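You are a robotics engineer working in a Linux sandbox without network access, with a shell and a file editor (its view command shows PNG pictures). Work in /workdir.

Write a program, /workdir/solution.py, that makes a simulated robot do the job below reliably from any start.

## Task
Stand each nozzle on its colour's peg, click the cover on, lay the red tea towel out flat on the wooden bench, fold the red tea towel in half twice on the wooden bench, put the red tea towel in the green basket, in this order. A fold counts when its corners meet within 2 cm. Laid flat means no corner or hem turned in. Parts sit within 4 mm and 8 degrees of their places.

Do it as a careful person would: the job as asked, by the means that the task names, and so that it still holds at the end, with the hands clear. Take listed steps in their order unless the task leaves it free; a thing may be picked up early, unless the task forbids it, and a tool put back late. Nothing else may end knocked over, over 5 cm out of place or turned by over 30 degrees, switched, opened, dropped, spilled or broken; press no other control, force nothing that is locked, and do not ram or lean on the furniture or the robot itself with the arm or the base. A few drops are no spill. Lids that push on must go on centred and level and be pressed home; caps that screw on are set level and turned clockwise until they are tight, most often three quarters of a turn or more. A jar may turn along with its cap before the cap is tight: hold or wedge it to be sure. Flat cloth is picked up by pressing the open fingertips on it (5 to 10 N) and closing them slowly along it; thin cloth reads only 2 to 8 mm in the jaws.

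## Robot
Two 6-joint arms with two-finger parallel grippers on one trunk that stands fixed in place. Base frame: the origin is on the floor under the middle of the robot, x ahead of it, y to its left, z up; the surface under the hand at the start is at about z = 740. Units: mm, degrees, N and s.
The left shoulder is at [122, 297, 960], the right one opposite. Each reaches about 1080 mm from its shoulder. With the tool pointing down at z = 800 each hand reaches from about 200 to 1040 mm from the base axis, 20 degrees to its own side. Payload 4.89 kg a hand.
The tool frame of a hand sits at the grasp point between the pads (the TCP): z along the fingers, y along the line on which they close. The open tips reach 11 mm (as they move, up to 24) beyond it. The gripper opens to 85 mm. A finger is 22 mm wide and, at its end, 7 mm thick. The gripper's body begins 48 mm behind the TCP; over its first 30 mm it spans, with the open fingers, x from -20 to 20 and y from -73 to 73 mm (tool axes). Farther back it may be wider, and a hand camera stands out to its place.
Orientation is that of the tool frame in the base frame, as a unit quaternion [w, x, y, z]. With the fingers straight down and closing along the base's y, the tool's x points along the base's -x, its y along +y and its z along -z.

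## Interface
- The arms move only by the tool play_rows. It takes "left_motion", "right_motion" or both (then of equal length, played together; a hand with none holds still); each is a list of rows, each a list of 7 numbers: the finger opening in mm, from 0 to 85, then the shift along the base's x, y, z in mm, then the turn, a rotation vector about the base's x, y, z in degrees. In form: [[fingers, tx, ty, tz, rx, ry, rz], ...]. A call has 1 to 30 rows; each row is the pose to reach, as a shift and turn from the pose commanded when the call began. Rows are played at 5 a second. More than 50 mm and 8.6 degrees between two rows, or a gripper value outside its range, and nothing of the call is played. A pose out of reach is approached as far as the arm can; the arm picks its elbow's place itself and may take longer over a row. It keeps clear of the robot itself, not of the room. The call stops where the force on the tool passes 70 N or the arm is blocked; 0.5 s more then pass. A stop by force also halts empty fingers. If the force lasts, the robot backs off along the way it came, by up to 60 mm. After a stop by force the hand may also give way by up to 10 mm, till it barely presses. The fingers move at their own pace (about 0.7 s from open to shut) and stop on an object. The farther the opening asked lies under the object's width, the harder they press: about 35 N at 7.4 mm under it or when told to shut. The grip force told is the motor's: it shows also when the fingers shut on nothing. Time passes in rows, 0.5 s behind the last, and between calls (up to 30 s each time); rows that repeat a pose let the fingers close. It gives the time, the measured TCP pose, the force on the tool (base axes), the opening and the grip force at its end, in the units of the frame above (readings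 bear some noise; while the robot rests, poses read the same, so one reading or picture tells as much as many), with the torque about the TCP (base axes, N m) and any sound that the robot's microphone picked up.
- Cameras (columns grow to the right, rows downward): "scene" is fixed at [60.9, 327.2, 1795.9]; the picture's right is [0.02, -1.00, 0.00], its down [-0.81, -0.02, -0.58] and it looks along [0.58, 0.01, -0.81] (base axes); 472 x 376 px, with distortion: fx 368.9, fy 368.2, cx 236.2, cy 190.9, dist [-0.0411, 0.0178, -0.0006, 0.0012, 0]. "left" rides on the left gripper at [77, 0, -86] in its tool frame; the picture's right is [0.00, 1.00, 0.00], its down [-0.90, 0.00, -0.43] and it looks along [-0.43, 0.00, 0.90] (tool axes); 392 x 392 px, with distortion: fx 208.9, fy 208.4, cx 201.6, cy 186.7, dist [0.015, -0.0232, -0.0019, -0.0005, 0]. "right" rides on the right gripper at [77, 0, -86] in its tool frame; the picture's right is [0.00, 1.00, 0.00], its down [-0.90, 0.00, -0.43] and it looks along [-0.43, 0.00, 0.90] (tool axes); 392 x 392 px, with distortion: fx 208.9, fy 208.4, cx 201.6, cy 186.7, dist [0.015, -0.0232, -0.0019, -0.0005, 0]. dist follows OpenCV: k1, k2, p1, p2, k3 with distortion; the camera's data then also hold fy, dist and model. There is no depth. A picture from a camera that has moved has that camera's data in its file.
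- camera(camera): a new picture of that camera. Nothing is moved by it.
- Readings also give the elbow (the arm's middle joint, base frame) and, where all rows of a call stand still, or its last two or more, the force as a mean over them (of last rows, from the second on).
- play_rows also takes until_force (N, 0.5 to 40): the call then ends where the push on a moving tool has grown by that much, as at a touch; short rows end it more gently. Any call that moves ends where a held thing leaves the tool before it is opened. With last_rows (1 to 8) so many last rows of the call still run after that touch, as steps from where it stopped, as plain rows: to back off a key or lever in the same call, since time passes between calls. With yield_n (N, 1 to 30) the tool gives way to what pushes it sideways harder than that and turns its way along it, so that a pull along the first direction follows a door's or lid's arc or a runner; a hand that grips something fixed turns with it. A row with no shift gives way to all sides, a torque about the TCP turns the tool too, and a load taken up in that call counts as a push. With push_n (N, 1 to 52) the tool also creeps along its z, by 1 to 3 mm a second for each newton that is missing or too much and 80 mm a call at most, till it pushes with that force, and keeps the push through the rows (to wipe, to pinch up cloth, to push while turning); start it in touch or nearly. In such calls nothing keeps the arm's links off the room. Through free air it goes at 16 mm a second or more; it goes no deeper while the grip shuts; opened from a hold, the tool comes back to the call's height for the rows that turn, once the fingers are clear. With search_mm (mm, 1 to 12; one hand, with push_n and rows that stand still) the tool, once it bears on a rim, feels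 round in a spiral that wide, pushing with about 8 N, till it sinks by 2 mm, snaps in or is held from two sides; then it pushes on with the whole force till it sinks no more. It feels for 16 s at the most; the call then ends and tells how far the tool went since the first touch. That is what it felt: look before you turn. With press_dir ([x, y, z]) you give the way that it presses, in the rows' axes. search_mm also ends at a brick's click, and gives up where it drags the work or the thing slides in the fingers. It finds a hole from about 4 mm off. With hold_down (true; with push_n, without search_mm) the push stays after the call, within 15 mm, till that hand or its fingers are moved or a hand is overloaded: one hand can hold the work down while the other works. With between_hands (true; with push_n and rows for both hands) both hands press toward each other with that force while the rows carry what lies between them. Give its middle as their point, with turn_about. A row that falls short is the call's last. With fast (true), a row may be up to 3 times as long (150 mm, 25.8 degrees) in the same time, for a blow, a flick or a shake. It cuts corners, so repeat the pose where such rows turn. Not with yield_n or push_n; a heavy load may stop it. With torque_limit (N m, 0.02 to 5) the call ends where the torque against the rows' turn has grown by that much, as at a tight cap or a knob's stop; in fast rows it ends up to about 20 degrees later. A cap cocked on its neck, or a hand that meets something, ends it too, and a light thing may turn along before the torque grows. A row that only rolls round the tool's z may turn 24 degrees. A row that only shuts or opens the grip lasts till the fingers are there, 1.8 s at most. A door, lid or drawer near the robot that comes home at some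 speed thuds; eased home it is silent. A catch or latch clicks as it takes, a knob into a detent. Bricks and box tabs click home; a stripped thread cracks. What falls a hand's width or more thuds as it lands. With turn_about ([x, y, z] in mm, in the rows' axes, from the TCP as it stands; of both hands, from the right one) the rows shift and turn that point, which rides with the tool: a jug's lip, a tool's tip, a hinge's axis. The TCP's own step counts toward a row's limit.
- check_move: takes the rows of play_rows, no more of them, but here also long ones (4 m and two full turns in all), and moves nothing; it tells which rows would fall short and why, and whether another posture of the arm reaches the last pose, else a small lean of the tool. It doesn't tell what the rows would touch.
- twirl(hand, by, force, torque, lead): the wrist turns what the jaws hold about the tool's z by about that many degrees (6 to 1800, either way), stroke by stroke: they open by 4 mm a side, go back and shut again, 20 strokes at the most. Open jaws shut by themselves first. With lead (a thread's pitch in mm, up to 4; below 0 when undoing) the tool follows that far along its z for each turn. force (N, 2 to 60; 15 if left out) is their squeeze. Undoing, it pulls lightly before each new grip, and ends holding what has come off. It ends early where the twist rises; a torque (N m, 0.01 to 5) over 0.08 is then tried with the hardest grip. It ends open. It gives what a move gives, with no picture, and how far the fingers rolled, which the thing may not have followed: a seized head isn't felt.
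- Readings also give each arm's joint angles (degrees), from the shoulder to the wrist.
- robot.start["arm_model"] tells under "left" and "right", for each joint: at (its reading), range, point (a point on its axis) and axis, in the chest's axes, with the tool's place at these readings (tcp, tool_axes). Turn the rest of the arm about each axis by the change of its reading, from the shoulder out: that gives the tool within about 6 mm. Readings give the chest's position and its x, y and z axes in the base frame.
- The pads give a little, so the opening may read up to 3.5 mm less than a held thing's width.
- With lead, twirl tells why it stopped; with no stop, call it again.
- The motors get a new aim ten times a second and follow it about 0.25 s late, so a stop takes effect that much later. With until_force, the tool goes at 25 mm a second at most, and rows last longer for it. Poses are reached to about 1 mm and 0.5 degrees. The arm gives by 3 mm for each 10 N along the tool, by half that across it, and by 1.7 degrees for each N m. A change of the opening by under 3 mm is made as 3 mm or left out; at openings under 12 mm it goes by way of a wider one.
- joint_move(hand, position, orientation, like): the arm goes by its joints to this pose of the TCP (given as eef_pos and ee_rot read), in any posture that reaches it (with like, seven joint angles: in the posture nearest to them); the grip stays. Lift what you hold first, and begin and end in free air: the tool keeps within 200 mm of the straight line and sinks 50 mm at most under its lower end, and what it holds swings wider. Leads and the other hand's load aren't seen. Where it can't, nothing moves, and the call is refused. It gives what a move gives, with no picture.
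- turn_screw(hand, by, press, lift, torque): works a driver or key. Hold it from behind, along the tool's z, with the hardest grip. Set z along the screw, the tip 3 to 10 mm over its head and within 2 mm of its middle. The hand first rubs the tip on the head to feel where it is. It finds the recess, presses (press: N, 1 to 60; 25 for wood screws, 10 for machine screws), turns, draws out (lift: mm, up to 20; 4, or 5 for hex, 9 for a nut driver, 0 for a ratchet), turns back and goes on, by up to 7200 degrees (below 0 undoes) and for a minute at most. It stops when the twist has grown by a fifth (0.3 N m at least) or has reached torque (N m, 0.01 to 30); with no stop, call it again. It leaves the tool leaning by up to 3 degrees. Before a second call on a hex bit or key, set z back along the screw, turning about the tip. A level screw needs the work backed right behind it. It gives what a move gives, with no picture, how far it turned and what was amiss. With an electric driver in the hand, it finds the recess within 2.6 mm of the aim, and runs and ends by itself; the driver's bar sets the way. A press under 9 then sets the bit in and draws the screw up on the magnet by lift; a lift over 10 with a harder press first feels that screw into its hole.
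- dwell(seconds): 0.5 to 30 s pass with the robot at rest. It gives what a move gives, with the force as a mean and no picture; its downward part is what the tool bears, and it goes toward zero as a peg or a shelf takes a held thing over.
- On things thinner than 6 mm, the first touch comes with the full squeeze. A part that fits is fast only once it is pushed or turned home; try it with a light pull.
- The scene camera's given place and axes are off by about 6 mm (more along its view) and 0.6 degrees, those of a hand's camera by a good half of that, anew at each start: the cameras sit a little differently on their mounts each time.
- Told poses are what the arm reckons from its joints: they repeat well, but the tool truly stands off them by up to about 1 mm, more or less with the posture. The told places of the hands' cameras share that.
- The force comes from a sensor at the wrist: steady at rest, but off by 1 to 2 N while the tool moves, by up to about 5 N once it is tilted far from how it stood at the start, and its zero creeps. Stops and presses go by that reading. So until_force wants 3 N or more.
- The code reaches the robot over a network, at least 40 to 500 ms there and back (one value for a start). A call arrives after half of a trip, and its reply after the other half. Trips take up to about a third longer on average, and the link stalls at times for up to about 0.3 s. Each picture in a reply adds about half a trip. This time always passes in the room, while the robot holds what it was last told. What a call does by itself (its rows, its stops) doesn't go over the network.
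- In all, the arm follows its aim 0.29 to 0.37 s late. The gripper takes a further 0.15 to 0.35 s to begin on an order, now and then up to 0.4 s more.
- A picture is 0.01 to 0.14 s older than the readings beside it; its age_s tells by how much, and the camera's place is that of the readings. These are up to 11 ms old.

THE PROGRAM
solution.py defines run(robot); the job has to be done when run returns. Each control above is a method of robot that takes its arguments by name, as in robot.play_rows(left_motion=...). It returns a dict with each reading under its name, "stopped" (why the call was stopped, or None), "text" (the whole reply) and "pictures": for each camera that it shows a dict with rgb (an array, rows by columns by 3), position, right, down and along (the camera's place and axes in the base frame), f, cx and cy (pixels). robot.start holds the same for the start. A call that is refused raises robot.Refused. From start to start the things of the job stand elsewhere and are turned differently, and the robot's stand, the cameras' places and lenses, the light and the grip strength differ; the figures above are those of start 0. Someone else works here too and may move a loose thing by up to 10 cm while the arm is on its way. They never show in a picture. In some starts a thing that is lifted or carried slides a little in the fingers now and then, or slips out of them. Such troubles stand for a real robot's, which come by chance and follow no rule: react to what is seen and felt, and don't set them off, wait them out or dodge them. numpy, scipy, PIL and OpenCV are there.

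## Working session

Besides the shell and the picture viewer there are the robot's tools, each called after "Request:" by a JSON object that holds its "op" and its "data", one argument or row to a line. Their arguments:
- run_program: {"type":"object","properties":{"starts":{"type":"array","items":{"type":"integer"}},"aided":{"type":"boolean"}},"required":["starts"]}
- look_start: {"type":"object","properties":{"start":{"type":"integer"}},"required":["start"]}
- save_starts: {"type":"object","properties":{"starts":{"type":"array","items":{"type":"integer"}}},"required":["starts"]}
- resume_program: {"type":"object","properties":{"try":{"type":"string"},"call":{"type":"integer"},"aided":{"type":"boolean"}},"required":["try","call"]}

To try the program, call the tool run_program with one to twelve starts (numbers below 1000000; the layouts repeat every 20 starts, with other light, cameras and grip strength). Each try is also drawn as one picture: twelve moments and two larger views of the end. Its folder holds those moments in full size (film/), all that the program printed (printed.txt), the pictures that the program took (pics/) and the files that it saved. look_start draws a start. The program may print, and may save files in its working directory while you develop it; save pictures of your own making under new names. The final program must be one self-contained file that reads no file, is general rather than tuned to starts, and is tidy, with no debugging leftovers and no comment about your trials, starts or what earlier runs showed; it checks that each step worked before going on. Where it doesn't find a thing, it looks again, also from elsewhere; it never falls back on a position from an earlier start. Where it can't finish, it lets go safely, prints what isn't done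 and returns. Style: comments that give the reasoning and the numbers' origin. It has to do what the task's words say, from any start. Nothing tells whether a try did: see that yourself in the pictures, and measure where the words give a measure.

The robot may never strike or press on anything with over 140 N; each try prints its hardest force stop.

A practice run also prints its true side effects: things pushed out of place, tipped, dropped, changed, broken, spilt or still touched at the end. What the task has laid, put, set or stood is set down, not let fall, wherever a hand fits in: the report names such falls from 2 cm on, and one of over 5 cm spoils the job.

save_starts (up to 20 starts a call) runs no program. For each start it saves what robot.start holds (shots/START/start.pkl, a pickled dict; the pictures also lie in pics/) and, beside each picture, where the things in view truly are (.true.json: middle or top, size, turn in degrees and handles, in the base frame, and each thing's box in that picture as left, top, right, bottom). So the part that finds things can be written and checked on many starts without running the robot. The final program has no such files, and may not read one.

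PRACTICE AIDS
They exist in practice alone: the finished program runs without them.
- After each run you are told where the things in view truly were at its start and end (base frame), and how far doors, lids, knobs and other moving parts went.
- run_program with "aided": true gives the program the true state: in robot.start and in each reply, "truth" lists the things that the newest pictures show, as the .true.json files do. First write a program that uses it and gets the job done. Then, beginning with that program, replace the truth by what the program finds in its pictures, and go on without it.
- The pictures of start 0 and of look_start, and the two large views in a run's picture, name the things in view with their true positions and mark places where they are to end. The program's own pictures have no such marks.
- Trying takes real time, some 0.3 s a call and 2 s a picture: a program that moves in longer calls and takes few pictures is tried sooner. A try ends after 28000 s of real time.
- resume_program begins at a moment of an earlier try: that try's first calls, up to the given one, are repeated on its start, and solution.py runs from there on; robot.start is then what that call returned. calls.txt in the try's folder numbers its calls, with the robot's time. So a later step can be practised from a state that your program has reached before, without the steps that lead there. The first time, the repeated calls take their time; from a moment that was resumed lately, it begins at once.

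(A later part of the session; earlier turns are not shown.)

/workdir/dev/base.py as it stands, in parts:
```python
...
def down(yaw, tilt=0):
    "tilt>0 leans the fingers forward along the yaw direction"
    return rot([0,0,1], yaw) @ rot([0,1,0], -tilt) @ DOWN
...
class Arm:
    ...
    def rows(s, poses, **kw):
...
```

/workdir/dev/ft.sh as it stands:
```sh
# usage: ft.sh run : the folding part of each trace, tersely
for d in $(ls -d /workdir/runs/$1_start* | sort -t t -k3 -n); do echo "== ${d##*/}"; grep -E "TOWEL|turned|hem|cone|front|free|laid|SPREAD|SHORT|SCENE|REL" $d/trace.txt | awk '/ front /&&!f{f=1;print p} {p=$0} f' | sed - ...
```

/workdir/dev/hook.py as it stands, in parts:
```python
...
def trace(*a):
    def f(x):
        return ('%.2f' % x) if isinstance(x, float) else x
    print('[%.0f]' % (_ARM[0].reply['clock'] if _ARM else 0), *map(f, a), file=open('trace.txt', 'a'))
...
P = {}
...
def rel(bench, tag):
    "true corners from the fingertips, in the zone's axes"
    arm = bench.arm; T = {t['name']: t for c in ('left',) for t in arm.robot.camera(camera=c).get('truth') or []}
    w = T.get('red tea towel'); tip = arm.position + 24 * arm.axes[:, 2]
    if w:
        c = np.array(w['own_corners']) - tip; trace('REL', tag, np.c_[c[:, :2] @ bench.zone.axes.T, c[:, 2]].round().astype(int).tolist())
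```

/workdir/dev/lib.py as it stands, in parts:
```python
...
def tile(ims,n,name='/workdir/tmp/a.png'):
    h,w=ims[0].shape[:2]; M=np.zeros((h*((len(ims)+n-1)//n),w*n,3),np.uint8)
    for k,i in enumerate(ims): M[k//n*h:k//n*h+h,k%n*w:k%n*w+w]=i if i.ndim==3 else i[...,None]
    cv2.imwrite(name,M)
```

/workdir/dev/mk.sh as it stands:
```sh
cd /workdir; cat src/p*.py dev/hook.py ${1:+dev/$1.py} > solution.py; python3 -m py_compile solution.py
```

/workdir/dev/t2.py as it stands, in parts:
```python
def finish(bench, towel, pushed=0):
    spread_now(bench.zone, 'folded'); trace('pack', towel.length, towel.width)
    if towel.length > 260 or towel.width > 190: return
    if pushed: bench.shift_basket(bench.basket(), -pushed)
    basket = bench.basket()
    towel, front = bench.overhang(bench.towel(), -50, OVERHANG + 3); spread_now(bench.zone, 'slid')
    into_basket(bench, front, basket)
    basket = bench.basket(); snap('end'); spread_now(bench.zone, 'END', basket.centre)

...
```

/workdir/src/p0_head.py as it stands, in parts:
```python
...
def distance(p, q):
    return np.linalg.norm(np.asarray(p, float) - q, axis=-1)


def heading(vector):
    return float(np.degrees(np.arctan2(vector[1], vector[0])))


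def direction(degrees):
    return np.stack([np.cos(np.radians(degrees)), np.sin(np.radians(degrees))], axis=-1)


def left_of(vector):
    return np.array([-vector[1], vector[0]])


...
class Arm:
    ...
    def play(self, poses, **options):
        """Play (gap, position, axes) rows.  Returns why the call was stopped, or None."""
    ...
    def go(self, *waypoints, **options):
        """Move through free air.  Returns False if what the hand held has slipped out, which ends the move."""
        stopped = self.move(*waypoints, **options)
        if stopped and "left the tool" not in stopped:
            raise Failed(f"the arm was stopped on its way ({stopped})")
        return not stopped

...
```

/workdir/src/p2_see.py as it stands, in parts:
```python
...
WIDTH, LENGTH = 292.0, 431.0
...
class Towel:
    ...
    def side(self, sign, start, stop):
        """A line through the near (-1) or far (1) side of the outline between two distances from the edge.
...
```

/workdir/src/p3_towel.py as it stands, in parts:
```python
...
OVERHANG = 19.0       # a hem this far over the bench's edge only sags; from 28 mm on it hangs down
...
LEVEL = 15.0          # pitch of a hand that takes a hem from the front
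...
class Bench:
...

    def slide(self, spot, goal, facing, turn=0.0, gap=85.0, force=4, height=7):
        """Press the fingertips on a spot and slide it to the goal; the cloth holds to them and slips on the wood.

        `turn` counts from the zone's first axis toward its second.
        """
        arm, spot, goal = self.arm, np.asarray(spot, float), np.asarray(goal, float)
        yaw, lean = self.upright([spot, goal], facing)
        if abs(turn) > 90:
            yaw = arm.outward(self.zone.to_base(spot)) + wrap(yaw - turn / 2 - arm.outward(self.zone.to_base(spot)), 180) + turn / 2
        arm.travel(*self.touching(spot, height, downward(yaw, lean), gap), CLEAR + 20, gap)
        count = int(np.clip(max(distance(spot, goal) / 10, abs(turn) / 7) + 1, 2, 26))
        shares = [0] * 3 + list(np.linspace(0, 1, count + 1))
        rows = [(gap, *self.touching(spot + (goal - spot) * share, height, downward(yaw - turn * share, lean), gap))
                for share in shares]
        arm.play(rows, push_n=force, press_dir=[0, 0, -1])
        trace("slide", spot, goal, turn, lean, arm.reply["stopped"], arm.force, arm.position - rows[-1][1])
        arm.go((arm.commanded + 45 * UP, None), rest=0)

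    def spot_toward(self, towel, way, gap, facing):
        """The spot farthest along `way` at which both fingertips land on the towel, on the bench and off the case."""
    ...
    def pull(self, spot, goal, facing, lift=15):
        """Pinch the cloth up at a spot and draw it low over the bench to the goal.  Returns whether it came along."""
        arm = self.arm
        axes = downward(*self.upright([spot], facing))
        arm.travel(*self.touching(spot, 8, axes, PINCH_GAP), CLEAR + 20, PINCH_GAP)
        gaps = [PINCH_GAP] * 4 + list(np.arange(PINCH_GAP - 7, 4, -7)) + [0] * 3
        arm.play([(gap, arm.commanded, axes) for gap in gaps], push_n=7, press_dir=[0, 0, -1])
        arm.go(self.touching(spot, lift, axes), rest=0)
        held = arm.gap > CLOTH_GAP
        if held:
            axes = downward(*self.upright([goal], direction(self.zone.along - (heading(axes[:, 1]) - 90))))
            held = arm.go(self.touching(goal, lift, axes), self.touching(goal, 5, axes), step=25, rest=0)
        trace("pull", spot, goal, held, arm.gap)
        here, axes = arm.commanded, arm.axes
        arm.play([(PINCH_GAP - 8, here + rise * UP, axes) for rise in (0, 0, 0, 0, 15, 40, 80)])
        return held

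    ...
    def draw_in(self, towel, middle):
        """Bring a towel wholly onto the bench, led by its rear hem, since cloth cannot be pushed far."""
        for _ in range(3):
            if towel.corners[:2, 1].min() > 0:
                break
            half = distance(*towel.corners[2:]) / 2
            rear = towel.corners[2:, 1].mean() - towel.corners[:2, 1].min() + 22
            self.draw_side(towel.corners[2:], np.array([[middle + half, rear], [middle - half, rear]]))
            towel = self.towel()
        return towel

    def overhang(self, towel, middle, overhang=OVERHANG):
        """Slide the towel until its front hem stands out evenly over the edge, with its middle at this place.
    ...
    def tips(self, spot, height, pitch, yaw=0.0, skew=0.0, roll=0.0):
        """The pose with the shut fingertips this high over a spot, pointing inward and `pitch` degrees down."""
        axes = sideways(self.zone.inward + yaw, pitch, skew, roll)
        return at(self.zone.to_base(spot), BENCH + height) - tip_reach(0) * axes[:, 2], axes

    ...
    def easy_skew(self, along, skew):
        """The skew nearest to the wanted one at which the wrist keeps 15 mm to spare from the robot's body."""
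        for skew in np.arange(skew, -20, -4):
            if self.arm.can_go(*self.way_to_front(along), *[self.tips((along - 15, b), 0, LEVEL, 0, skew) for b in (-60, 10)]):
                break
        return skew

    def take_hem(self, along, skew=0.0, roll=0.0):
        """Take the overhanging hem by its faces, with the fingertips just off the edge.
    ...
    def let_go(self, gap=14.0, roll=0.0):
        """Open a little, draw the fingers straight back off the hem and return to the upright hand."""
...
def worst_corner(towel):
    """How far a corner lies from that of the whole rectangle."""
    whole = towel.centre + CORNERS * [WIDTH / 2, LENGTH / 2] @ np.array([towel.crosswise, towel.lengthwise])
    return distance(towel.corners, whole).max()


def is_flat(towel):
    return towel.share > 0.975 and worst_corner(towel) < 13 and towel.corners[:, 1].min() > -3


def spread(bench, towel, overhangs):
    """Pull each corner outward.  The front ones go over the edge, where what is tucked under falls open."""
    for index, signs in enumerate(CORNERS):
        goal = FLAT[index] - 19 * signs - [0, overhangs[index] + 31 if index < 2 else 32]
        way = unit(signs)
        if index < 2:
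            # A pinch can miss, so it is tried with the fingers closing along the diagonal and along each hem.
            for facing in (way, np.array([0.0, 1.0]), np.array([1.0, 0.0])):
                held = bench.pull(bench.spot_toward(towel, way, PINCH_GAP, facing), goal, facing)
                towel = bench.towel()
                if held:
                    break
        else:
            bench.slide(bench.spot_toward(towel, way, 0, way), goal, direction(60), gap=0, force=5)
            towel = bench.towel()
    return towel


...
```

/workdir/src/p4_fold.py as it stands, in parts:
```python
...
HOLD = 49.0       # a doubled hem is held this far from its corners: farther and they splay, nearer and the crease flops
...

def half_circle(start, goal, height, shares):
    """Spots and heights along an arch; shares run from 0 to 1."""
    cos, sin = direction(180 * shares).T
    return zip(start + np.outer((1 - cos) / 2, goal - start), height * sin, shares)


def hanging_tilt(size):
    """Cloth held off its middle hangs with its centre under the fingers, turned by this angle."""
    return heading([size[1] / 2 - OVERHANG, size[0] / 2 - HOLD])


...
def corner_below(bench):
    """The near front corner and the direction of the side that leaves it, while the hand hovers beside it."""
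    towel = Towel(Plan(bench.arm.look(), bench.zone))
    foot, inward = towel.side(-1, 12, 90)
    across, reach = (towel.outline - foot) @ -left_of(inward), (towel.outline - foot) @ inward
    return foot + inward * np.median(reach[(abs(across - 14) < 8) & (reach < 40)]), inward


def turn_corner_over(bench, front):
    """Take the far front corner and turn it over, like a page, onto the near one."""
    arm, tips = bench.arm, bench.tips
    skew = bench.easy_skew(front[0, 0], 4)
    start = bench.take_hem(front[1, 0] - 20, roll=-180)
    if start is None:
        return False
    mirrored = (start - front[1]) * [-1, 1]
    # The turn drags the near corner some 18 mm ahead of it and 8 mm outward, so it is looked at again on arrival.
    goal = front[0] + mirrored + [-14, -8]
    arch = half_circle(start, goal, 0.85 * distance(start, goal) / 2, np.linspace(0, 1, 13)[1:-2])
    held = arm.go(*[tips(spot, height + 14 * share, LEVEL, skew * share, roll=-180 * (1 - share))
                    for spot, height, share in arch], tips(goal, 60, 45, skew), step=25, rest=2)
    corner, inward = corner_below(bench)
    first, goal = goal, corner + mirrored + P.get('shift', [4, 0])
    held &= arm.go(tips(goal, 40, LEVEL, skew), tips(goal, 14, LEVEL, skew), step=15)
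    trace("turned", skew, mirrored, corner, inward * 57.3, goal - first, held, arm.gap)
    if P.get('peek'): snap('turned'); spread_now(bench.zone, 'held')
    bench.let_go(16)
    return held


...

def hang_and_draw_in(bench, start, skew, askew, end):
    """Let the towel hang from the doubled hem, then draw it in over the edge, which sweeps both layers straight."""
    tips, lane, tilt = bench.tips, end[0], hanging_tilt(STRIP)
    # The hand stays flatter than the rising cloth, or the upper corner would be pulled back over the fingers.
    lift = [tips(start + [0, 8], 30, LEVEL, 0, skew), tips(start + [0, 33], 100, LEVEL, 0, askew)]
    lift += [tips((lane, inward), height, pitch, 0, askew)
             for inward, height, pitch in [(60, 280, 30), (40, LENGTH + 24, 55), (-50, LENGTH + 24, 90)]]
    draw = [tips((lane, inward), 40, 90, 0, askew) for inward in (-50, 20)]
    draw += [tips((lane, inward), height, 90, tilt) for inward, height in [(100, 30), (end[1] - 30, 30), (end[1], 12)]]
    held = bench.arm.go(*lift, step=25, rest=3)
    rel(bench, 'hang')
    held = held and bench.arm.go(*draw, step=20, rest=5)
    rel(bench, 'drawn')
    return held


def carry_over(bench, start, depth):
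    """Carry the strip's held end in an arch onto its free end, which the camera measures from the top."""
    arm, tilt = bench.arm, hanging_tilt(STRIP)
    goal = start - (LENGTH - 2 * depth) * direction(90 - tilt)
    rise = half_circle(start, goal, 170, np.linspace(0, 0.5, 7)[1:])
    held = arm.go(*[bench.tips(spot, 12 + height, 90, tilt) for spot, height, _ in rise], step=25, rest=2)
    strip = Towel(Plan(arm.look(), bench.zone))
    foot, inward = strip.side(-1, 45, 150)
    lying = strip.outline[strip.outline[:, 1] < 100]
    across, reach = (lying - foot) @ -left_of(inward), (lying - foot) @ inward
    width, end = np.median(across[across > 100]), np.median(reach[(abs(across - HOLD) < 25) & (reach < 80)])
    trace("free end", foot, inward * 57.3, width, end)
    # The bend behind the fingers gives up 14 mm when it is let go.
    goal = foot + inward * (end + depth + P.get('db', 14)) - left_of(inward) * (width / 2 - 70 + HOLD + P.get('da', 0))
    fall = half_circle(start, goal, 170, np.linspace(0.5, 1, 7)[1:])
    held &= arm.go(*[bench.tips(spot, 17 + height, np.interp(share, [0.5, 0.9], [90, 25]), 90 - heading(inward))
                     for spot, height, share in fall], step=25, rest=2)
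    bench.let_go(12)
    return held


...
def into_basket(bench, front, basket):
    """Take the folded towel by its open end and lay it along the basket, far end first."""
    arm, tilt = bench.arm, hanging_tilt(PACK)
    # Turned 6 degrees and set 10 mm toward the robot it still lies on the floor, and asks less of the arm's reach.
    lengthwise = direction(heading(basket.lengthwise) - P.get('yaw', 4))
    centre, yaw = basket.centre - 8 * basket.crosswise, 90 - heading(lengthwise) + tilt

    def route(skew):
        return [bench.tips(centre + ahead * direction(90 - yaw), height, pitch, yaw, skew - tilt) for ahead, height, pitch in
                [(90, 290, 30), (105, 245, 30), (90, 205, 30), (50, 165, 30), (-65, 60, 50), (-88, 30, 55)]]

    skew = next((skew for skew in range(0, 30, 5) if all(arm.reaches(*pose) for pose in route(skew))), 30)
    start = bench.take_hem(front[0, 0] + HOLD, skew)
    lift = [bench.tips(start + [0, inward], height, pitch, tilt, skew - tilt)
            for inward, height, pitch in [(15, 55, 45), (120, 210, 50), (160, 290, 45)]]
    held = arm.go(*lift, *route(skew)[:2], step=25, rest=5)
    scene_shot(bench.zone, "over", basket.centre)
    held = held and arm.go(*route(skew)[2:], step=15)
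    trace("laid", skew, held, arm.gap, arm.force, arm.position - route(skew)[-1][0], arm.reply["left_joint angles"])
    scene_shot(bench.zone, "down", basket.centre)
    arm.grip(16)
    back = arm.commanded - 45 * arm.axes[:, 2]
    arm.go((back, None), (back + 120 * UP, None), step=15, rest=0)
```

View /workdir/tmp/a.png

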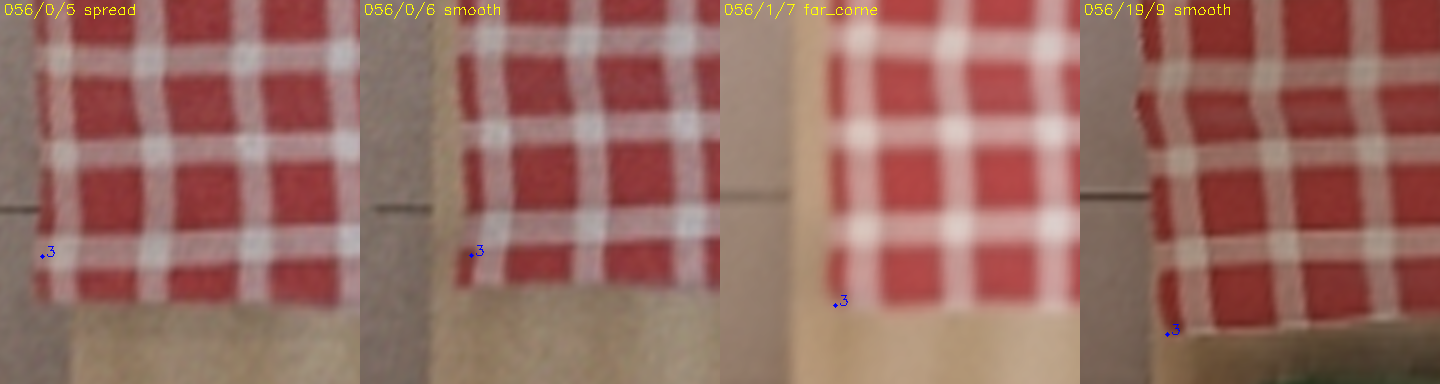

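```bash
cd /workdir; python3 - <<'E'
s=open('src/p3_towel.py').read()
s=s.replace('''gap=85.0, force=4, height=7):''','''gap=85.0, force=5, height=7):''')
s=s.replace('''        arm.play(rows, push_n=force, press_dir=[0, 0, -1])
        trace("slide", spot, goal, turn, lean, arm.reply["stopped"], arm.force, arm.position - rows[-1][1])''','''        zero = arm.force[2]
        self.press(rows, force)
        trace("slide", spot, goal, turn, lean, arm.reply["stopped"], zero, arm.force, arm.position - rows[-1][1])''')
s=s.replace('''    def slide(self''','''    def press(self, rows, force):
        """Play rows while pressing down.  What the sensor reads in free air, most of all with a leaning hand, is added."""
        self.arm.play(rows, push_n=float(force + np.clip(self.arm.force[2], -2, 5)), press_dir=[0, 0, -1])

    def slide(self''')
s=s.replace('''arm.play([(gap, arm.commanded, axes) for gap in gaps], push_n=7, press_dir=[0, 0, -1])''','''self.press([(gap, arm.commanded, axes) for gap in gaps], 7)''')
s=s.replace('''def is_flat(towel):
    return towel.share > 0.975 and worst_corner(towel) < 13 and towel.corners[:, 1].min() > -3
''','''def missing(towel):
    """By how much the shortest hem falls short.  Even a narrow hem that is rolled under takes 10 mm off its neighbour."""
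    return (np.tile([WIDTH, LENGTH], 2) - distance(towel.corners, np.roll(towel.corners, -1, axis=0))).max()


def is_flat(towel):
    trace("flat?", towel.share * 100, worst_corner(towel), missing(towel))
    return towel.share > 0.975 and worst_corner(towel) < 15 and missing(towel) < 7 and towel.corners[:, 1].min() > -3
''')
s=s.replace('''        else:
            bench.slide(bench.spot_toward(towel, way, 0, way), goal, direction(60), gap=0, force=5)
            towel = bench.towel()
''','''        elif distance(*towel.corners[2:]) < WIDTH - 10:
            bench.slide(bench.spot_toward(towel, way, 0, way), goal, direction(60), gap=0)
            towel = bench.towel()
''')
open('src/p3_towel.py','w').write(s)

s=open('src/p4_fold.py').read()
a=s.index("    # The turn drags the near corner some"); b=s.index('    trace("turned"')
s=s[:a]+'''    # The turn drags the near corner some 18 mm ahead of it and 8 mm outward, so the hand stops short and looks.
    hover = front[0] + mirrored + P.get('hover', [2, 2])
    held = arm.go(*[tips(spot, height, np.interp(share, [0.7, 1], [LEVEL, 45]), skew * share, roll=-180 * (1 - share))
                    for spot, height, share in fold_path(start, hover, P.get('top', 95), 35)], step=25, rest=2)
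    corner, inward = corner_below(bench)
    first, goal = hover, corner + mirrored + P.get('shift', [1, 0])
    held &= arm.go(tips(hover, 22, LEVEL, skew), tips(goal, 14, LEVEL, skew), step=10)
'''+s[b:]
a=s.index("def half_circle"); b=s.index("def hanging_tilt")
s=s[:a]+'''def fold_path(start, goal, top, end):
    """Spots, heights and shares of the way for carrying an edge over: up a quarter ellipse and straight down.

    A rounder descent would peel up too much cloth, and the slack would spring forward when it is let go.
    """
    shares = np.linspace(0, 1, 13)[1:]
    ahead = np.where(shares < 0.5, (1 - np.cos(np.pi * shares)) / 2, shares)
    heights = np.where(shares < 0.5, top * np.sin(np.pi * shares), np.interp(shares, [0.5, 1], [top, end]))
    return list(zip(start + np.outer(ahead, goal - start), heights, shares))


'''+s[b:]
a=s.index("    for _ in range(3):\n        towel = bench.towel()\n        foot"); b=s.index("def hang_and_draw_in")
s=s[:a]+'''    for count in range(5):
        towel = bench.towel()
        foot, inward = towel.side(-1, 90, 370)
        sideward = -left_of(inward)
        across, reach = (towel.outline - foot) @ sideward, (towel.outline - foot) @ inward
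        rear = foot + inward * (np.median(reach[(abs(across - 40) < 25) & (reach > 300)]) - 1.5)
        hold = rear - LENGTH * inward + (across[reach < 40].min() + 1 + HOLD) * sideward
        # The side is bowed a little, so it leans 3 degrees when the hem is square.
        lag, turn = hold[1] + OVERHANG, 87 - heading(inward)
        trace("cone", rear, inward * 57.3, hold, across[reach < 40].min())
        if count == 4 or -3.5 < lag < 3 and abs(turn) < 2.5:
            break
        if lag >= 3 and abs(turn) < 2.5:
            spot = hold + 50 * inward + 10 * sideward
            bench.slide(spot, spot - (lag + 3) * inward, sideward, gap=50)
        else:
            spot = rear - 70 * inward + 60 * sideward
            goal = hold + (spot - hold) @ direction(np.array([turn, turn + 90])) + [0, max(2 - lag, 0)]
            bench.slide(spot, goal, sideward, turn, gap=50)
    return hold, direction(heading(inward) + 3)


'''+s[b:]
s=s.replace('''    rise = half_circle(start, goal, 170, np.linspace(0, 0.5, 7)[1:])
    held = arm.go(*[bench.tips(spot, 12 + height, 90, tilt) for spot, height, _ in rise], step=25, rest=2)''','''    rise = fold_path(start, goal, 165, 0)[:6]
    held = arm.go(*[bench.tips(spot, 12 + height, 90, tilt) for spot, height, _ in rise], step=25, rest=2)''')
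a=s.index("    fall = half_circle"); b=s.index("    bench.let_go(12)")
s=s[:a]+'''    fall = fold_path(start, goal + 15 * inward, 177, 22)[6:] + [(goal, 17, 1)]
    held &= arm.go(*[bench.tips(spot, height, np.interp(share, [0.5, 0.95], [90, 25]), 90 - heading(inward))
                     for spot, height, share in fall], step=25, rest=2)
    trace("goal", goal); rel(bench, 'down')
'''+s[b:]
s=s.replace("P.get('db', 14)","P.get('db', 5)")
s=s.replace('''    start = bench.take_hem(front[0, 0] + HOLD, skew)
    lift = [bench.tips(start + [0, inward], height, pitch, tilt, skew - tilt)''','''    skew = bench.easy_skew(front[0, 0] + HOLD, skew)
    start = bench.take_hem(front[0, 0] + HOLD, skew)
    lift = [bench.tips(start + [0, inward], height, pitch, tilt, skew - tilt)''')
open('src/p4_fold.py','w').write(s)
s=open('dev/hook.py').read()
s=s.replace("bench.overhang(bench.towel(), -50, OVERHANG + 3)","bench.overhang(bench.towel(), P.get('mid', -20), OVERHANG + 3)")
open('dev/hook.py','w').write(s)
E
sed -i 's/SCENE|REL"/SCENE|REL|goal"/' dev/ft.sh; sh dev/mk.sh t2
```

```text
(no output)
```

Request:
{"op": "run_program", "data": {
  "starts": [0,1,2,3,5,9,11,13,16,19],
  "aided": true
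}}

```text
start 0: the program ran to its end; ended at 342 s after 138 calls; force stops 0; side effects: none; picture: runs/062_start0/film.png
truly, at the start (base frame, mm): red piping nozzle middle [477.0, 197.0, 766.0], turned -135.0 degrees; orange piping nozzle middle [368.0, 222.0, 766.0], turned -135.0 degrees; yellow piping nozzle middle [544.0, 130.0, 766.0], turned -135.0 degrees; green piping nozzle middle [410.0, 264.0, 766.0], turned -135.0 degrees; blue piping nozzle middle [502.0, 88.0, 766.0], turned -135.0 degrees; purple piping nozzle middle [435.0, 155.0, 766.0], turned -135.0 degrees; case cover middle [504.0, 334.0, 784.0], turned -135.0 degrees; red tea towel middle [741.0, 460.0, 759.0], its own corners [[838.0, 461.0, 741.0], [822.0, 387.0, 741.0], [622.0, 502.0, 741.0], [749.0, 606.0, 741.0]], 26% lying open; wooden bench top [890.0, 327.0, 740.0], turned -135.0 degrees; towel basket top [979.0, 673.0, 744.0], turned -162.0 degrees; nozzle leaflet middle [830.0, -63.0, 873.0], turned -139.0 degrees; nozzle tray middle [511.0, 231.0, 746.0], turned -135.0 degrees; nozzle case middle [614.0, 224.0, 765.0], turned -135.0 degrees
truly, at the end (base frame, mm): red piping nozzle middle [477.0, 197.0, 766.0], turned -135.0 degrees; orange piping nozzle middle [368.0, 222.0, 766.0], turned -135.0 degrees; yellow piping nozzle middle [544.0, 130.0, 766.0], turned -135.0 degrees; green piping nozzle middle [410.0, 264.0, 766.0], turned -135.0 degrees; blue piping nozzle middle [502.0, 88.0, 766.0], turned -135.0 degrees; purple piping nozzle middle [435.0, 155.0, 766.0], turned -135.0 degrees; case cover middle [504.0, 334.0, 784.0], turned -135.0 degrees; red tea towel middle [974.0, 683.0, 751.0], its own corners [[859.0, 746.0, 745.0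], [862.0, 740.0, 747.0], [869.0, 735.0, 750.0], [879.0, 738.0, 761.0]], 26% lying open; wooden bench top [890.0, 327.0, 740.0], turned -135.0 degrees; towel basket top [980.0, 673.0, 744.0], turned -162.0 degrees; green basket middle [980.0, 673.0, 760.0], turned -162.0 degrees
truly, parts that move: door lever turns from 0 (shut) to 40 (open) degrees: -0 at the start, -0 to -0 on the way, -0 at the end

start 1: the program ran to its end; ended at 328 s after 145 calls; force stops 0; side effects: none; picture: runs/062_start1/film.png
truly, at the start (base frame, mm): red piping nozzle middle [548.0, 127.0, 766.0], turned -135.0 degrees; orange piping nozzle middle [438.0, 151.0, 766.0], turned -135.0 degrees; yellow piping nozzle middle [615.0, 59.0, 766.0], turned -135.0 degrees; green piping nozzle middle [481.0, 194.0, 766.0], turned -135.0 degrees; blue piping nozzle middle [573.0, 17.0, 766.0], turned -135.0 degrees; purple piping nozzle middle [506.0, 84.0, 766.0], turned -135.0 degrees; case cover middle [575.0, 264.0, 784.0], turned -135.0 degrees; red tea towel middle [812.0, 389.0, 759.0], its own corners [[909.0, 390.0, 741.0], [893.0, 317.0, 741.0], [693.0, 431.0, 741.0], [820.0, 535.0, 741.0]], 26% lying open; wooden bench top [960.0, 256.0, 740.0], turned -135.0 degrees; towel basket top [1059.0, 611.0, 744.0], turned -147.0 degrees; nozzle case middle [685.0, 153.0, 765.0], turned -135.0 degrees; nozzle tray middle [582.0, 161.0, 746.0], turned -135.0 degrees
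truly, at the end (base frame, mm): red piping nozzle middle [548.0, 127.0, 766.0], turned -135.0 degrees; orange piping nozzle middle [438.0, 151.0, 766.0], turned -135.0 degrees; yellow piping nozzle middle [615.0, 59.0, 766.0], turned -135.0 degrees; green piping nozzle middle [481.0, 194.0, 766.0], turned -135.0 degrees; blue piping nozzle middle [573.0, 17.0, 766.0], turned -135.0 degrees; purple piping nozzle middle [506.0, 84.0, 766.0], turned -135.0 degrees; case cover middle [575.0, 264.0, 784.0], turned -135.0 degrees; red tea towel middle [1081.0, 560.0, 763.0], its own corners [[990.0, 591.0, 745.0], [996.0, 577.0, 746.0], [997.0, 584.0, 747.0], [999.0, 591.0, 756.0]], 16% lying open; wooden bench top [960.0, 256.0, 740.0], turned -135.0 degrees; towel basket top [1059.0, 611.0, 744.0], turned -147.0 degrees

start 2: the program ran to its end; ended at 371 s after 154 calls; force stops 0; side effects: none; picture: runs/062_start2/film.png
truly, at the start (base frame, mm): red piping nozzle middle [477.0, 339.0, 766.0], turned -135.0 degrees; orange piping nozzle middle [368.0, 363.0, 766.0], turned -135.0 degrees; yellow piping nozzle middle [544.0, 272.0, 766.0], turned -135.0 degrees; green piping nozzle middle [410.0, 406.0, 766.0], turned -135.0 degrees; blue piping nozzle middle [502.0, 229.0, 766.0], turned -135.0 degrees; purple piping nozzle middle [435.0, 296.0, 766.0], turned -135.0 degrees; case cover middle [504.0, 476.0, 784.0], turned -135.0 degrees; red tea towel middle [741.0, 601.0, 759.0], its own corners [[838.0, 602.0, 741.0], [822.0, 529.0, 741.0], [622.0, 643.0, 741.0], [749.0, 747.0, 741.0]], 26% lying open; wooden bench top [890.0, 468.0, 740.0], turned -135.0 degrees; towel basket top [915.0, 792.0, 744.0], turned -145.0 degrees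; nozzle tray middle [511.0, 373.0, 746.0], turned -135.0 degrees; nozzle case middle [614.0, 366.0, 765.0], turned -135.0 degrees; nozzle leaflet middle [868.0, 74.0, 873.0], turned -138.0 degrees
truly, at the end (base frame, mm): red piping nozzle middle [477.0, 339.0, 766.0], turned -135.0 degrees; orange piping nozzle middle [368.0, 363.0, 766.0], turned -135.0 degrees; yellow piping nozzle middle [544.0, 272.0, 766.0], turned -135.0 degrees; green piping nozzle middle [410.0, 406.0, 766.0], turned -135.0 degrees; blue piping nozzle middle [502.0, 229.0, 766.0], turned -135.0 degrees; purple piping nozzle middle [435.0, 296.0, 766.0], turned -135.0 degrees; case cover middle [504.0, 476.0, 784.0], turned -135.0 degrees; red tea towel middle [915.0, 802.0, 750.0], its own corners [[811.0, 869.0, 746.0], [780.0, 835.0, 745.0], [791.0, 841.0, 747.0], [815.0, 839.0, 757.0]], 28% lying open; wooden bench top [890.0, 468.0, 740.0], turned -135.0 degrees; towel basket top [916.0, 791.0, 744.0], turned -146.0 degrees; green basket middle [916.0, 791.0, 760.0], turned -146.0 degrees

start 3: the program crashed; ended at 369 s after 151 calls; force stops 0; side effects: none; picture: runs/062_start3/film.png
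truly, at the start (base frame, mm): red piping nozzle middle [477.0, 197.0, 766.0], turned -135.0 degrees; orange piping nozzle middle [368.0, 222.0, 766.0], turned -135.0 degrees; yellow piping nozzle middle [544.0, 130.0, 766.0], turned -135.0 degrees; green piping nozzle middle [410.0, 264.0, 766.0], turned -135.0 degrees; blue piping nozzle middle [502.0, 88.0, 766.0], turned -135.0 degrees; purple piping nozzle middle [435.0, 155.0, 766.0], turned -135.0 degrees; case cover middle [504.0, 334.0, 784.0], turned -135.0 degrees; red tea towel middle [741.0, 460.0, 759.0], its own corners [[838.0, 461.0, 741.0], [822.0, 387.0, 741.0], [622.0, 502.0, 741.0], [749.0, 606.0, 741.0]], 26% lying open; wooden bench top [890.0, 327.0, 740.0], turned -135.0 degrees; towel basket top [1032.0, 706.0, 744.0], turned -139.0 degrees; nozzle leaflet middle [855.0, -64.0, 873.0], turned -138.0 degrees; nozzle case middle [614.0, 224.0, 765.0], turned -135.0 degrees; nozzle tray middle [511.0, 231.0, 746.0], turned -135.0 degrees
truly, at the end (base frame, mm): red piping nozzle middle [477.0, 197.0, 766.0], turned -135.0 degrees; orange piping nozzle middle [368.0, 222.0, 766.0], turned -135.0 degrees; yellow piping nozzle middle [544.0, 130.0, 766.0], turned -135.0 degrees; green piping nozzle middle [410.0, 264.0, 766.0], turned -135.0 degrees; blue piping nozzle middle [502.0, 88.0, 766.0], turned -135.0 degrees; purple piping nozzle middle [435.0, 155.0, 766.0], turned -135.0 degrees; case cover middle [504.0, 334.0, 784.0], turned -135.0 degrees; red tea towel middle [1097.0, 656.0, 766.0], its own corners [[1090.0, 553.0, 782.0], [1046.0, 636.0, 765.0], [1105.0, 604.0, 781.0], [1129.0, 608.0, 801.0]], 15% lying open; wooden bench top [890.0, 327.0, 740.0], turned -135.0 degrees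; towel basket top [1032.0, 706.0, 744.0], turned -139.0 degrees
Traceback (most recent call last):
  File "solution.py", line 1440, in run
    finish(bench, fold_twice(bench, towel), pushed)
    ~~~~~~^^^^^^^^^^^^^^^^^^^^^^^^^^^^^^^^^^^^^^^^^
  File "solution.py", line 1430, in finish
    basket = bench.basket(); snap('end'); spread_now(bench.zone, 'END', basket.centre)
  File "solution.py", line 909, in basket
    raise Failed("the basket was not found")
<run_path>.Failed: the basket was not found

start 5: the program ran to its end; ended at 305 s after 132 calls; force stops 0; side effects: none; picture: runs/062_start5/film.png
truly, at the start (base frame, mm): red piping nozzle middle [513.0, 91.0, 766.0], turned -135.0 degrees; orange piping nozzle middle [403.0, 116.0, 766.0], turned -135.0 degrees; yellow piping nozzle middle [580.0, 24.0, 766.0], turned -135.0 degrees; green piping nozzle middle [445.0, 158.0, 766.0], turned -135.0 degrees; blue piping nozzle middle [537.0, -18.0, 766.0], turned -135.0 degrees; purple piping nozzle middle [470.0, 49.0, 766.0], turned -135.0 degrees; case cover middle [540.0, 228.0, 784.0], turned -135.0 degrees; red tea towel middle [777.0, 354.0, 759.0], its own corners [[874.0, 355.0, 741.0], [857.0, 281.0, 741.0], [657.0, 396.0, 741.0], [785.0, 500.0, 741.0]], 26% lying open; wooden bench top [925.0, 221.0, 740.0], turned -135.0 degrees; towel basket top [989.0, 544.0, 744.0], turned -133.0 degrees; nozzle case middle [650.0, 118.0, 765.0], turned -135.0 degrees; nozzle tray middle [547.0, 125.0, 746.0], turned -135.0 degrees; nozzle leaflet middle [896.0, -212.0, 873.0], turned -135.0 degrees
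truly, at the end (base frame, mm): red piping nozzle middle [513.0, 91.0, 766.0], turned -135.0 degrees; orange piping nozzle middle [403.0, 116.0, 766.0], turned -135.0 degrees; yellow piping nozzle middle [580.0, 24.0, 766.0], turned -135.0 degrees; green piping nozzle middle [445.0, 158.0, 766.0], turned -135.0 degrees; blue piping nozzle middle [537.0, -18.0, 766.0], turned -135.0 degrees; purple piping nozzle middle [470.0, 49.0, 766.0], turned -135.0 degrees; case cover middle [540.0, 228.0, 784.0], turned -135.0 degrees; red tea towel middle [977.0, 551.0, 751.0], its own corners [[851.0, 541.0, 745.0], [852.0, 544.0, 747.0], [858.0, 546.0, 752.0], [862.0, 555.0, 756.0]], 25% lying open; wooden bench top [925.0, 221.0, 740.0], turned -135.0 degrees; towel basket top [989.0, 544.0, 744.0], turned -133.0 degrees; green basket middle [989.0, 544.0, 760.0], turned -133.0 degrees

start 9: the program ran to its end; ended at 265 s after 116 calls; force stops 0; side effects: none; picture: runs/062_start9/film.png
truly, at the start (base frame, mm): red piping nozzle middle [477.0, 197.0, 766.0], turned -135.0 degrees; orange piping nozzle middle [368.0, 222.0, 766.0], turned -135.0 degrees; yellow piping nozzle middle [544.0, 130.0, 766.0], turned -135.0 degrees; green piping nozzle middle [410.0, 264.0, 766.0], turned -135.0 degrees; blue piping nozzle middle [502.0, 88.0, 766.0], turned -135.0 degrees; purple piping nozzle middle [435.0, 155.0, 766.0], turned -135.0 degrees; case cover middle [504.0, 334.0, 784.0], turned -135.0 degrees; red tea towel middle [741.0, 460.0, 759.0], its own corners [[838.0, 461.0, 741.0], [822.0, 387.0, 741.0], [622.0, 502.0, 741.0], [749.0, 606.0, 741.0]], 26% lying open; wooden bench top [890.0, 327.0, 740.0], turned -135.0 degrees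; towel basket top [987.0, 697.0, 744.0], turned -111.0 degrees; nozzle leaflet middle [840.0, -81.0, 873.0], turned -138.0 degrees; nozzle case middle [614.0, 224.0, 765.0], turned -135.0 degrees; nozzle tray middle [511.0, 231.0, 746.0], turned -135.0 degrees
truly, at the end (base frame, mm): red piping nozzle middle [477.0, 197.0, 766.0], turned -135.0 degrees; orange piping nozzle middle [368.0, 222.0, 766.0], turned -135.0 degrees; yellow piping nozzle middle [544.0, 130.0, 766.0], turned -135.0 degrees; green piping nozzle middle [410.0, 264.0, 766.0], turned -135.0 degrees; blue piping nozzle middle [502.0, 88.0, 766.0], turned -135.0 degrees; purple piping nozzle middle [435.0, 155.0, 766.0], turned -135.0 degrees; case cover middle [504.0, 334.0, 784.0], turned -135.0 degrees; red tea towel middle [652.0, 489.0, 745.0], its own corners [[616.0, 662.0, 698.0], [503.0, 480.0, 741.0], [524.0, 515.0, 757.0], [613.0, 344.0, 744.0]], 37% lying open; wooden bench top [890.0, 327.0, 740.0], turned -135.0 degrees; towel basket top [987.0, 697.0, 744.0], turned -111.0 degrees; nozzle case middle [614.0, 224.0, 765.0], turned -135.0 degrees

start 11: the program ran to its end; ended at 333 s after 152 calls; force stops 0; side effects: none; picture: runs/062_start11/film.png
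truly, at the start (base frame, mm): red piping nozzle middle [583.0, 233.0, 766.0], turned -135.0 degrees; orange piping nozzle middle [474.0, 257.0, 766.0], turned -135.0 degrees; yellow piping nozzle middle [651.0, 165.0, 766.0], turned -135.0 degrees; green piping nozzle middle [516.0, 300.0, 766.0], turned -135.0 degrees; blue piping nozzle middle [608.0, 123.0, 766.0], turned -135.0 degrees; purple piping nozzle middle [541.0, 190.0, 766.0], turned -135.0 degrees; case cover middle [610.0, 370.0, 784.0], turned -135.0 degrees; red tea towel middle [846.0, 495.0, 759.0], its own corners [[944.0, 497.0, 741.0], [928.0, 422.0, 741.0], [731.0, 543.0, 741.0], [847.0, 643.0, 741.0]], 26% lying open; wooden bench top [996.0, 362.0, 740.0], turned -135.0 degrees; towel basket top [1039.0, 665.0, 744.0], turned -111.0 degrees; nozzle tray middle [617.0, 267.0, 746.0], turned -135.0 degrees; nozzle case middle [721.0, 260.0, 765.0], turned -135.0 degrees
truly, at the end (base frame, mm): red piping nozzle middle [583.0, 233.0, 766.0], turned -135.0 degrees; orange piping nozzle middle [474.0, 257.0, 766.0], turned -135.0 degrees; yellow piping nozzle middle [651.0, 165.0, 766.0], turned -135.0 degrees; green piping nozzle middle [516.0, 300.0, 766.0], turned -135.0 degrees; blue piping nozzle middle [608.0, 123.0, 766.0], turned -135.0 degrees; purple piping nozzle middle [541.0, 190.0, 766.0], turned -135.0 degrees; case cover middle [610.0, 370.0, 784.0], turned -135.0 degrees; red tea towel middle [1032.0, 663.0, 749.0], its own corners [[908.0, 625.0, 746.0], [910.0, 617.0, 746.0], [924.0, 610.0, 748.0], [934.0, 613.0, 766.0]], 26% lying open; wooden bench top [996.0, 362.0, 740.0], turned -135.0 degrees; towel basket top [1039.0, 665.0, 744.0], turned -111.0 degrees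; green basket middle [1039.0, 665.0, 760.0], turned -111.0 degrees

start 13: the program ran to its end; ended at 325 s after 134 calls; force stops 0; side effects: none; picture: runs/062_start13/film.png
truly, at the start (base frame, mm): red piping nozzle middle [513.0, 303.0, 766.0], turned -135.0 degrees; orange piping nozzle middle [403.0, 328.0, 766.0], turned -135.0 degrees; yellow piping nozzle middle [580.0, 236.0, 766.0], turned -135.0 degrees; green piping nozzle middle [445.0, 371.0, 766.0], turned -135.0 degrees; blue piping nozzle middle [537.0, 194.0, 766.0], turned -135.0 degrees; purple piping nozzle middle [470.0, 261.0, 766.0], turned -135.0 degrees; case cover middle [540.0, 441.0, 784.0], turned -135.0 degrees; red tea towel middle [777.0, 566.0, 759.0], its own corners [[874.0, 567.0, 741.0], [857.0, 493.0, 741.0], [657.0, 608.0, 741.0], [785.0, 712.0, 741.0]], 26% lying open; wooden bench top [925.0, 433.0, 740.0], turned -135.0 degrees; towel basket top [1006.0, 792.0, 744.0], turned -139.0 degrees; nozzle leaflet middle [853.0, 34.0, 873.0], turned -138.0 degrees; nozzle tray middle [547.0, 337.0, 746.0], turned -135.0 degrees; nozzle case middle [650.0, 330.0, 765.0], turned -135.0 degrees
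truly, at the end (base frame, mm): red piping nozzle middle [513.0, 303.0, 766.0], turned -135.0 degrees; orange piping nozzle middle [403.0, 328.0, 766.0], turned -135.0 degrees; yellow piping nozzle middle [580.0, 236.0, 766.0], turned -135.0 degrees; green piping nozzle middle [445.0, 371.0, 766.0], turned -135.0 degrees; blue piping nozzle middle [537.0, 194.0, 766.0], turned -135.0 degrees; purple piping nozzle middle [470.0, 261.0, 766.0], turned -135.0 degrees; case cover middle [540.0, 441.0, 784.0], turned -135.0 degrees; red tea towel middle [1001.0, 791.0, 749.0], its own corners [[873.0, 820.0, 745.0], [875.0, 810.0, 746.0], [907.0, 807.0, 748.0], [892.0, 809.0, 766.0]], 27% lying open; wooden bench top [925.0, 433.0, 740.0], turned -135.0 degrees; towel basket top [1006.0, 792.0, 744.0], turned -139.0 degrees; green basket middle [1006.0, 792.0, 760.0], turned -139.0 degrees

start 16: the program ran to its end; ended at 378 s after 161 calls; force stops 0; side effects: none; picture: runs/062_start16/film.png
truly, at the start (base frame, mm): red piping nozzle middle [548.0, 268.0, 766.0], turned -135.0 degrees; orange piping nozzle middle [438.0, 293.0, 766.0], turned -135.0 degrees; yellow piping nozzle middle [615.0, 201.0, 766.0], turned -135.0 degrees; green piping nozzle middle [481.0, 335.0, 766.0], turned -135.0 degrees; blue piping nozzle middle [573.0, 158.0, 766.0], turned -135.0 degrees; purple piping nozzle middle [506.0, 226.0, 766.0], turned -135.0 degrees; case cover middle [575.0, 405.0, 784.0], turned -135.0 degrees; red tea towel middle [812.0, 530.0, 759.0], its own corners [[909.0, 532.0, 741.0], [893.0, 458.0, 741.0], [693.0, 573.0, 741.0], [820.0, 677.0, 741.0]], 26% lying open; wooden bench top [960.0, 397.0, 740.0], turned -135.0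 degrees; towel basket top [1008.0, 721.0, 744.0], turned -119.0 degrees; nozzle leaflet middle [919.0, 23.0, 873.0], turned -136.0 degrees; nozzle tray middle [582.0, 302.0, 746.0], turned -135.0 degrees
truly, at the end (base frame, mm): red piping nozzle middle [548.0, 268.0, 766.0], turned -135.0 degrees; orange piping nozzle middle [438.0, 293.0, 766.0], turned -135.0 degrees; yellow piping nozzle middle [615.0, 201.0, 766.0], turned -135.0 degrees; green piping nozzle middle [481.0, 335.0, 766.0], turned -135.0 degrees; blue piping nozzle middle [573.0, 158.0, 766.0], turned -135.0 degrees; purple piping nozzle middle [506.0, 226.0, 766.0], turned -135.0 degrees; case cover middle [575.0, 405.0, 784.0], turned -135.0 degrees; red tea towel middle [998.0, 722.0, 749.0], its own corners [[869.0, 697.0, 745.0], [871.0, 696.0, 746.0], [880.0, 694.0, 751.0], [886.0, 701.0, 759.0]], 26% lying open; wooden bench top [960.0, 397.0, 740.0], turned -135.0 degrees; towel basket top [1008.0, 721.0, 744.0], turned -119.0 degrees; green basket middle [1008.0, 721.0, 760.0], turned -119.0 degrees

start 19: the program ran to its end; ended at 325 s after 148 calls; force stops 0; side effects: none; picture: runs/062_start19/film.png
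truly, at the start (base frame, mm): red piping nozzle middle [548.0, 127.0, 766.0], turned -135.0 degrees; orange piping nozzle middle [438.0, 151.0, 766.0], turned -135.0 degrees; yellow piping nozzle middle [615.0, 59.0, 766.0], turned -135.0 degrees; green piping nozzle middle [481.0, 194.0, 766.0], turned -135.0 degrees; blue piping nozzle middle [573.0, 17.0, 766.0], turned -135.0 degrees; purple piping nozzle middle [506.0, 84.0, 766.0], turned -135.0 degrees; case cover middle [575.0, 264.0, 784.0], turned -135.0 degrees; red tea towel middle [812.0, 389.0, 759.0], its own corners [[909.0, 390.0, 741.0], [893.0, 317.0, 741.0], [693.0, 431.0, 741.0], [820.0, 535.0, 741.0]], 26% lying open; wooden bench top [960.0, 256.0, 740.0], turned -135.0 degrees; towel basket top [970.0, 573.0, 744.0], turned -129.0 degrees; nozzle leaflet middle [905.0, -156.0, 873.0], turned -140.0 degrees; nozzle tray middle [582.0, 161.0, 746.0], turned -135.0 degrees; nozzle case middle [685.0, 153.0, 765.0], turned -135.0 degrees
truly, at the end (base frame, mm): red piping nozzle middle [548.0, 127.0, 766.0], turned -135.0 degrees; orange piping nozzle middle [438.0, 151.0, 766.0], turned -135.0 degrees; yellow piping nozzle middle [615.0, 59.0, 766.0], turned -135.0 degrees; green piping nozzle middle [481.0, 194.0, 766.0], turned -135.0 degrees; blue piping nozzle middle [573.0, 17.0, 766.0], turned -135.0 degrees; purple piping nozzle middle [506.0, 84.0, 766.0], turned -135.0 degrees; case cover middle [575.0, 264.0, 784.0], turned -135.0 degrees; red tea towel middle [964.0, 586.0, 751.0], its own corners [[841.0, 593.0, 745.0], [837.0, 561.0, 745.0], [838.0, 581.0, 748.0], [860.0, 584.0, 757.0]], 28% lying open; wooden bench top [960.0, 256.0, 740.0], turned -135.0 degrees; towel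 basket top [970.0, 572.0, 744.0], turned -130.0 degrees; green basket middle [970.0, 572.0, 760.0], turned -130.0 degrees
```

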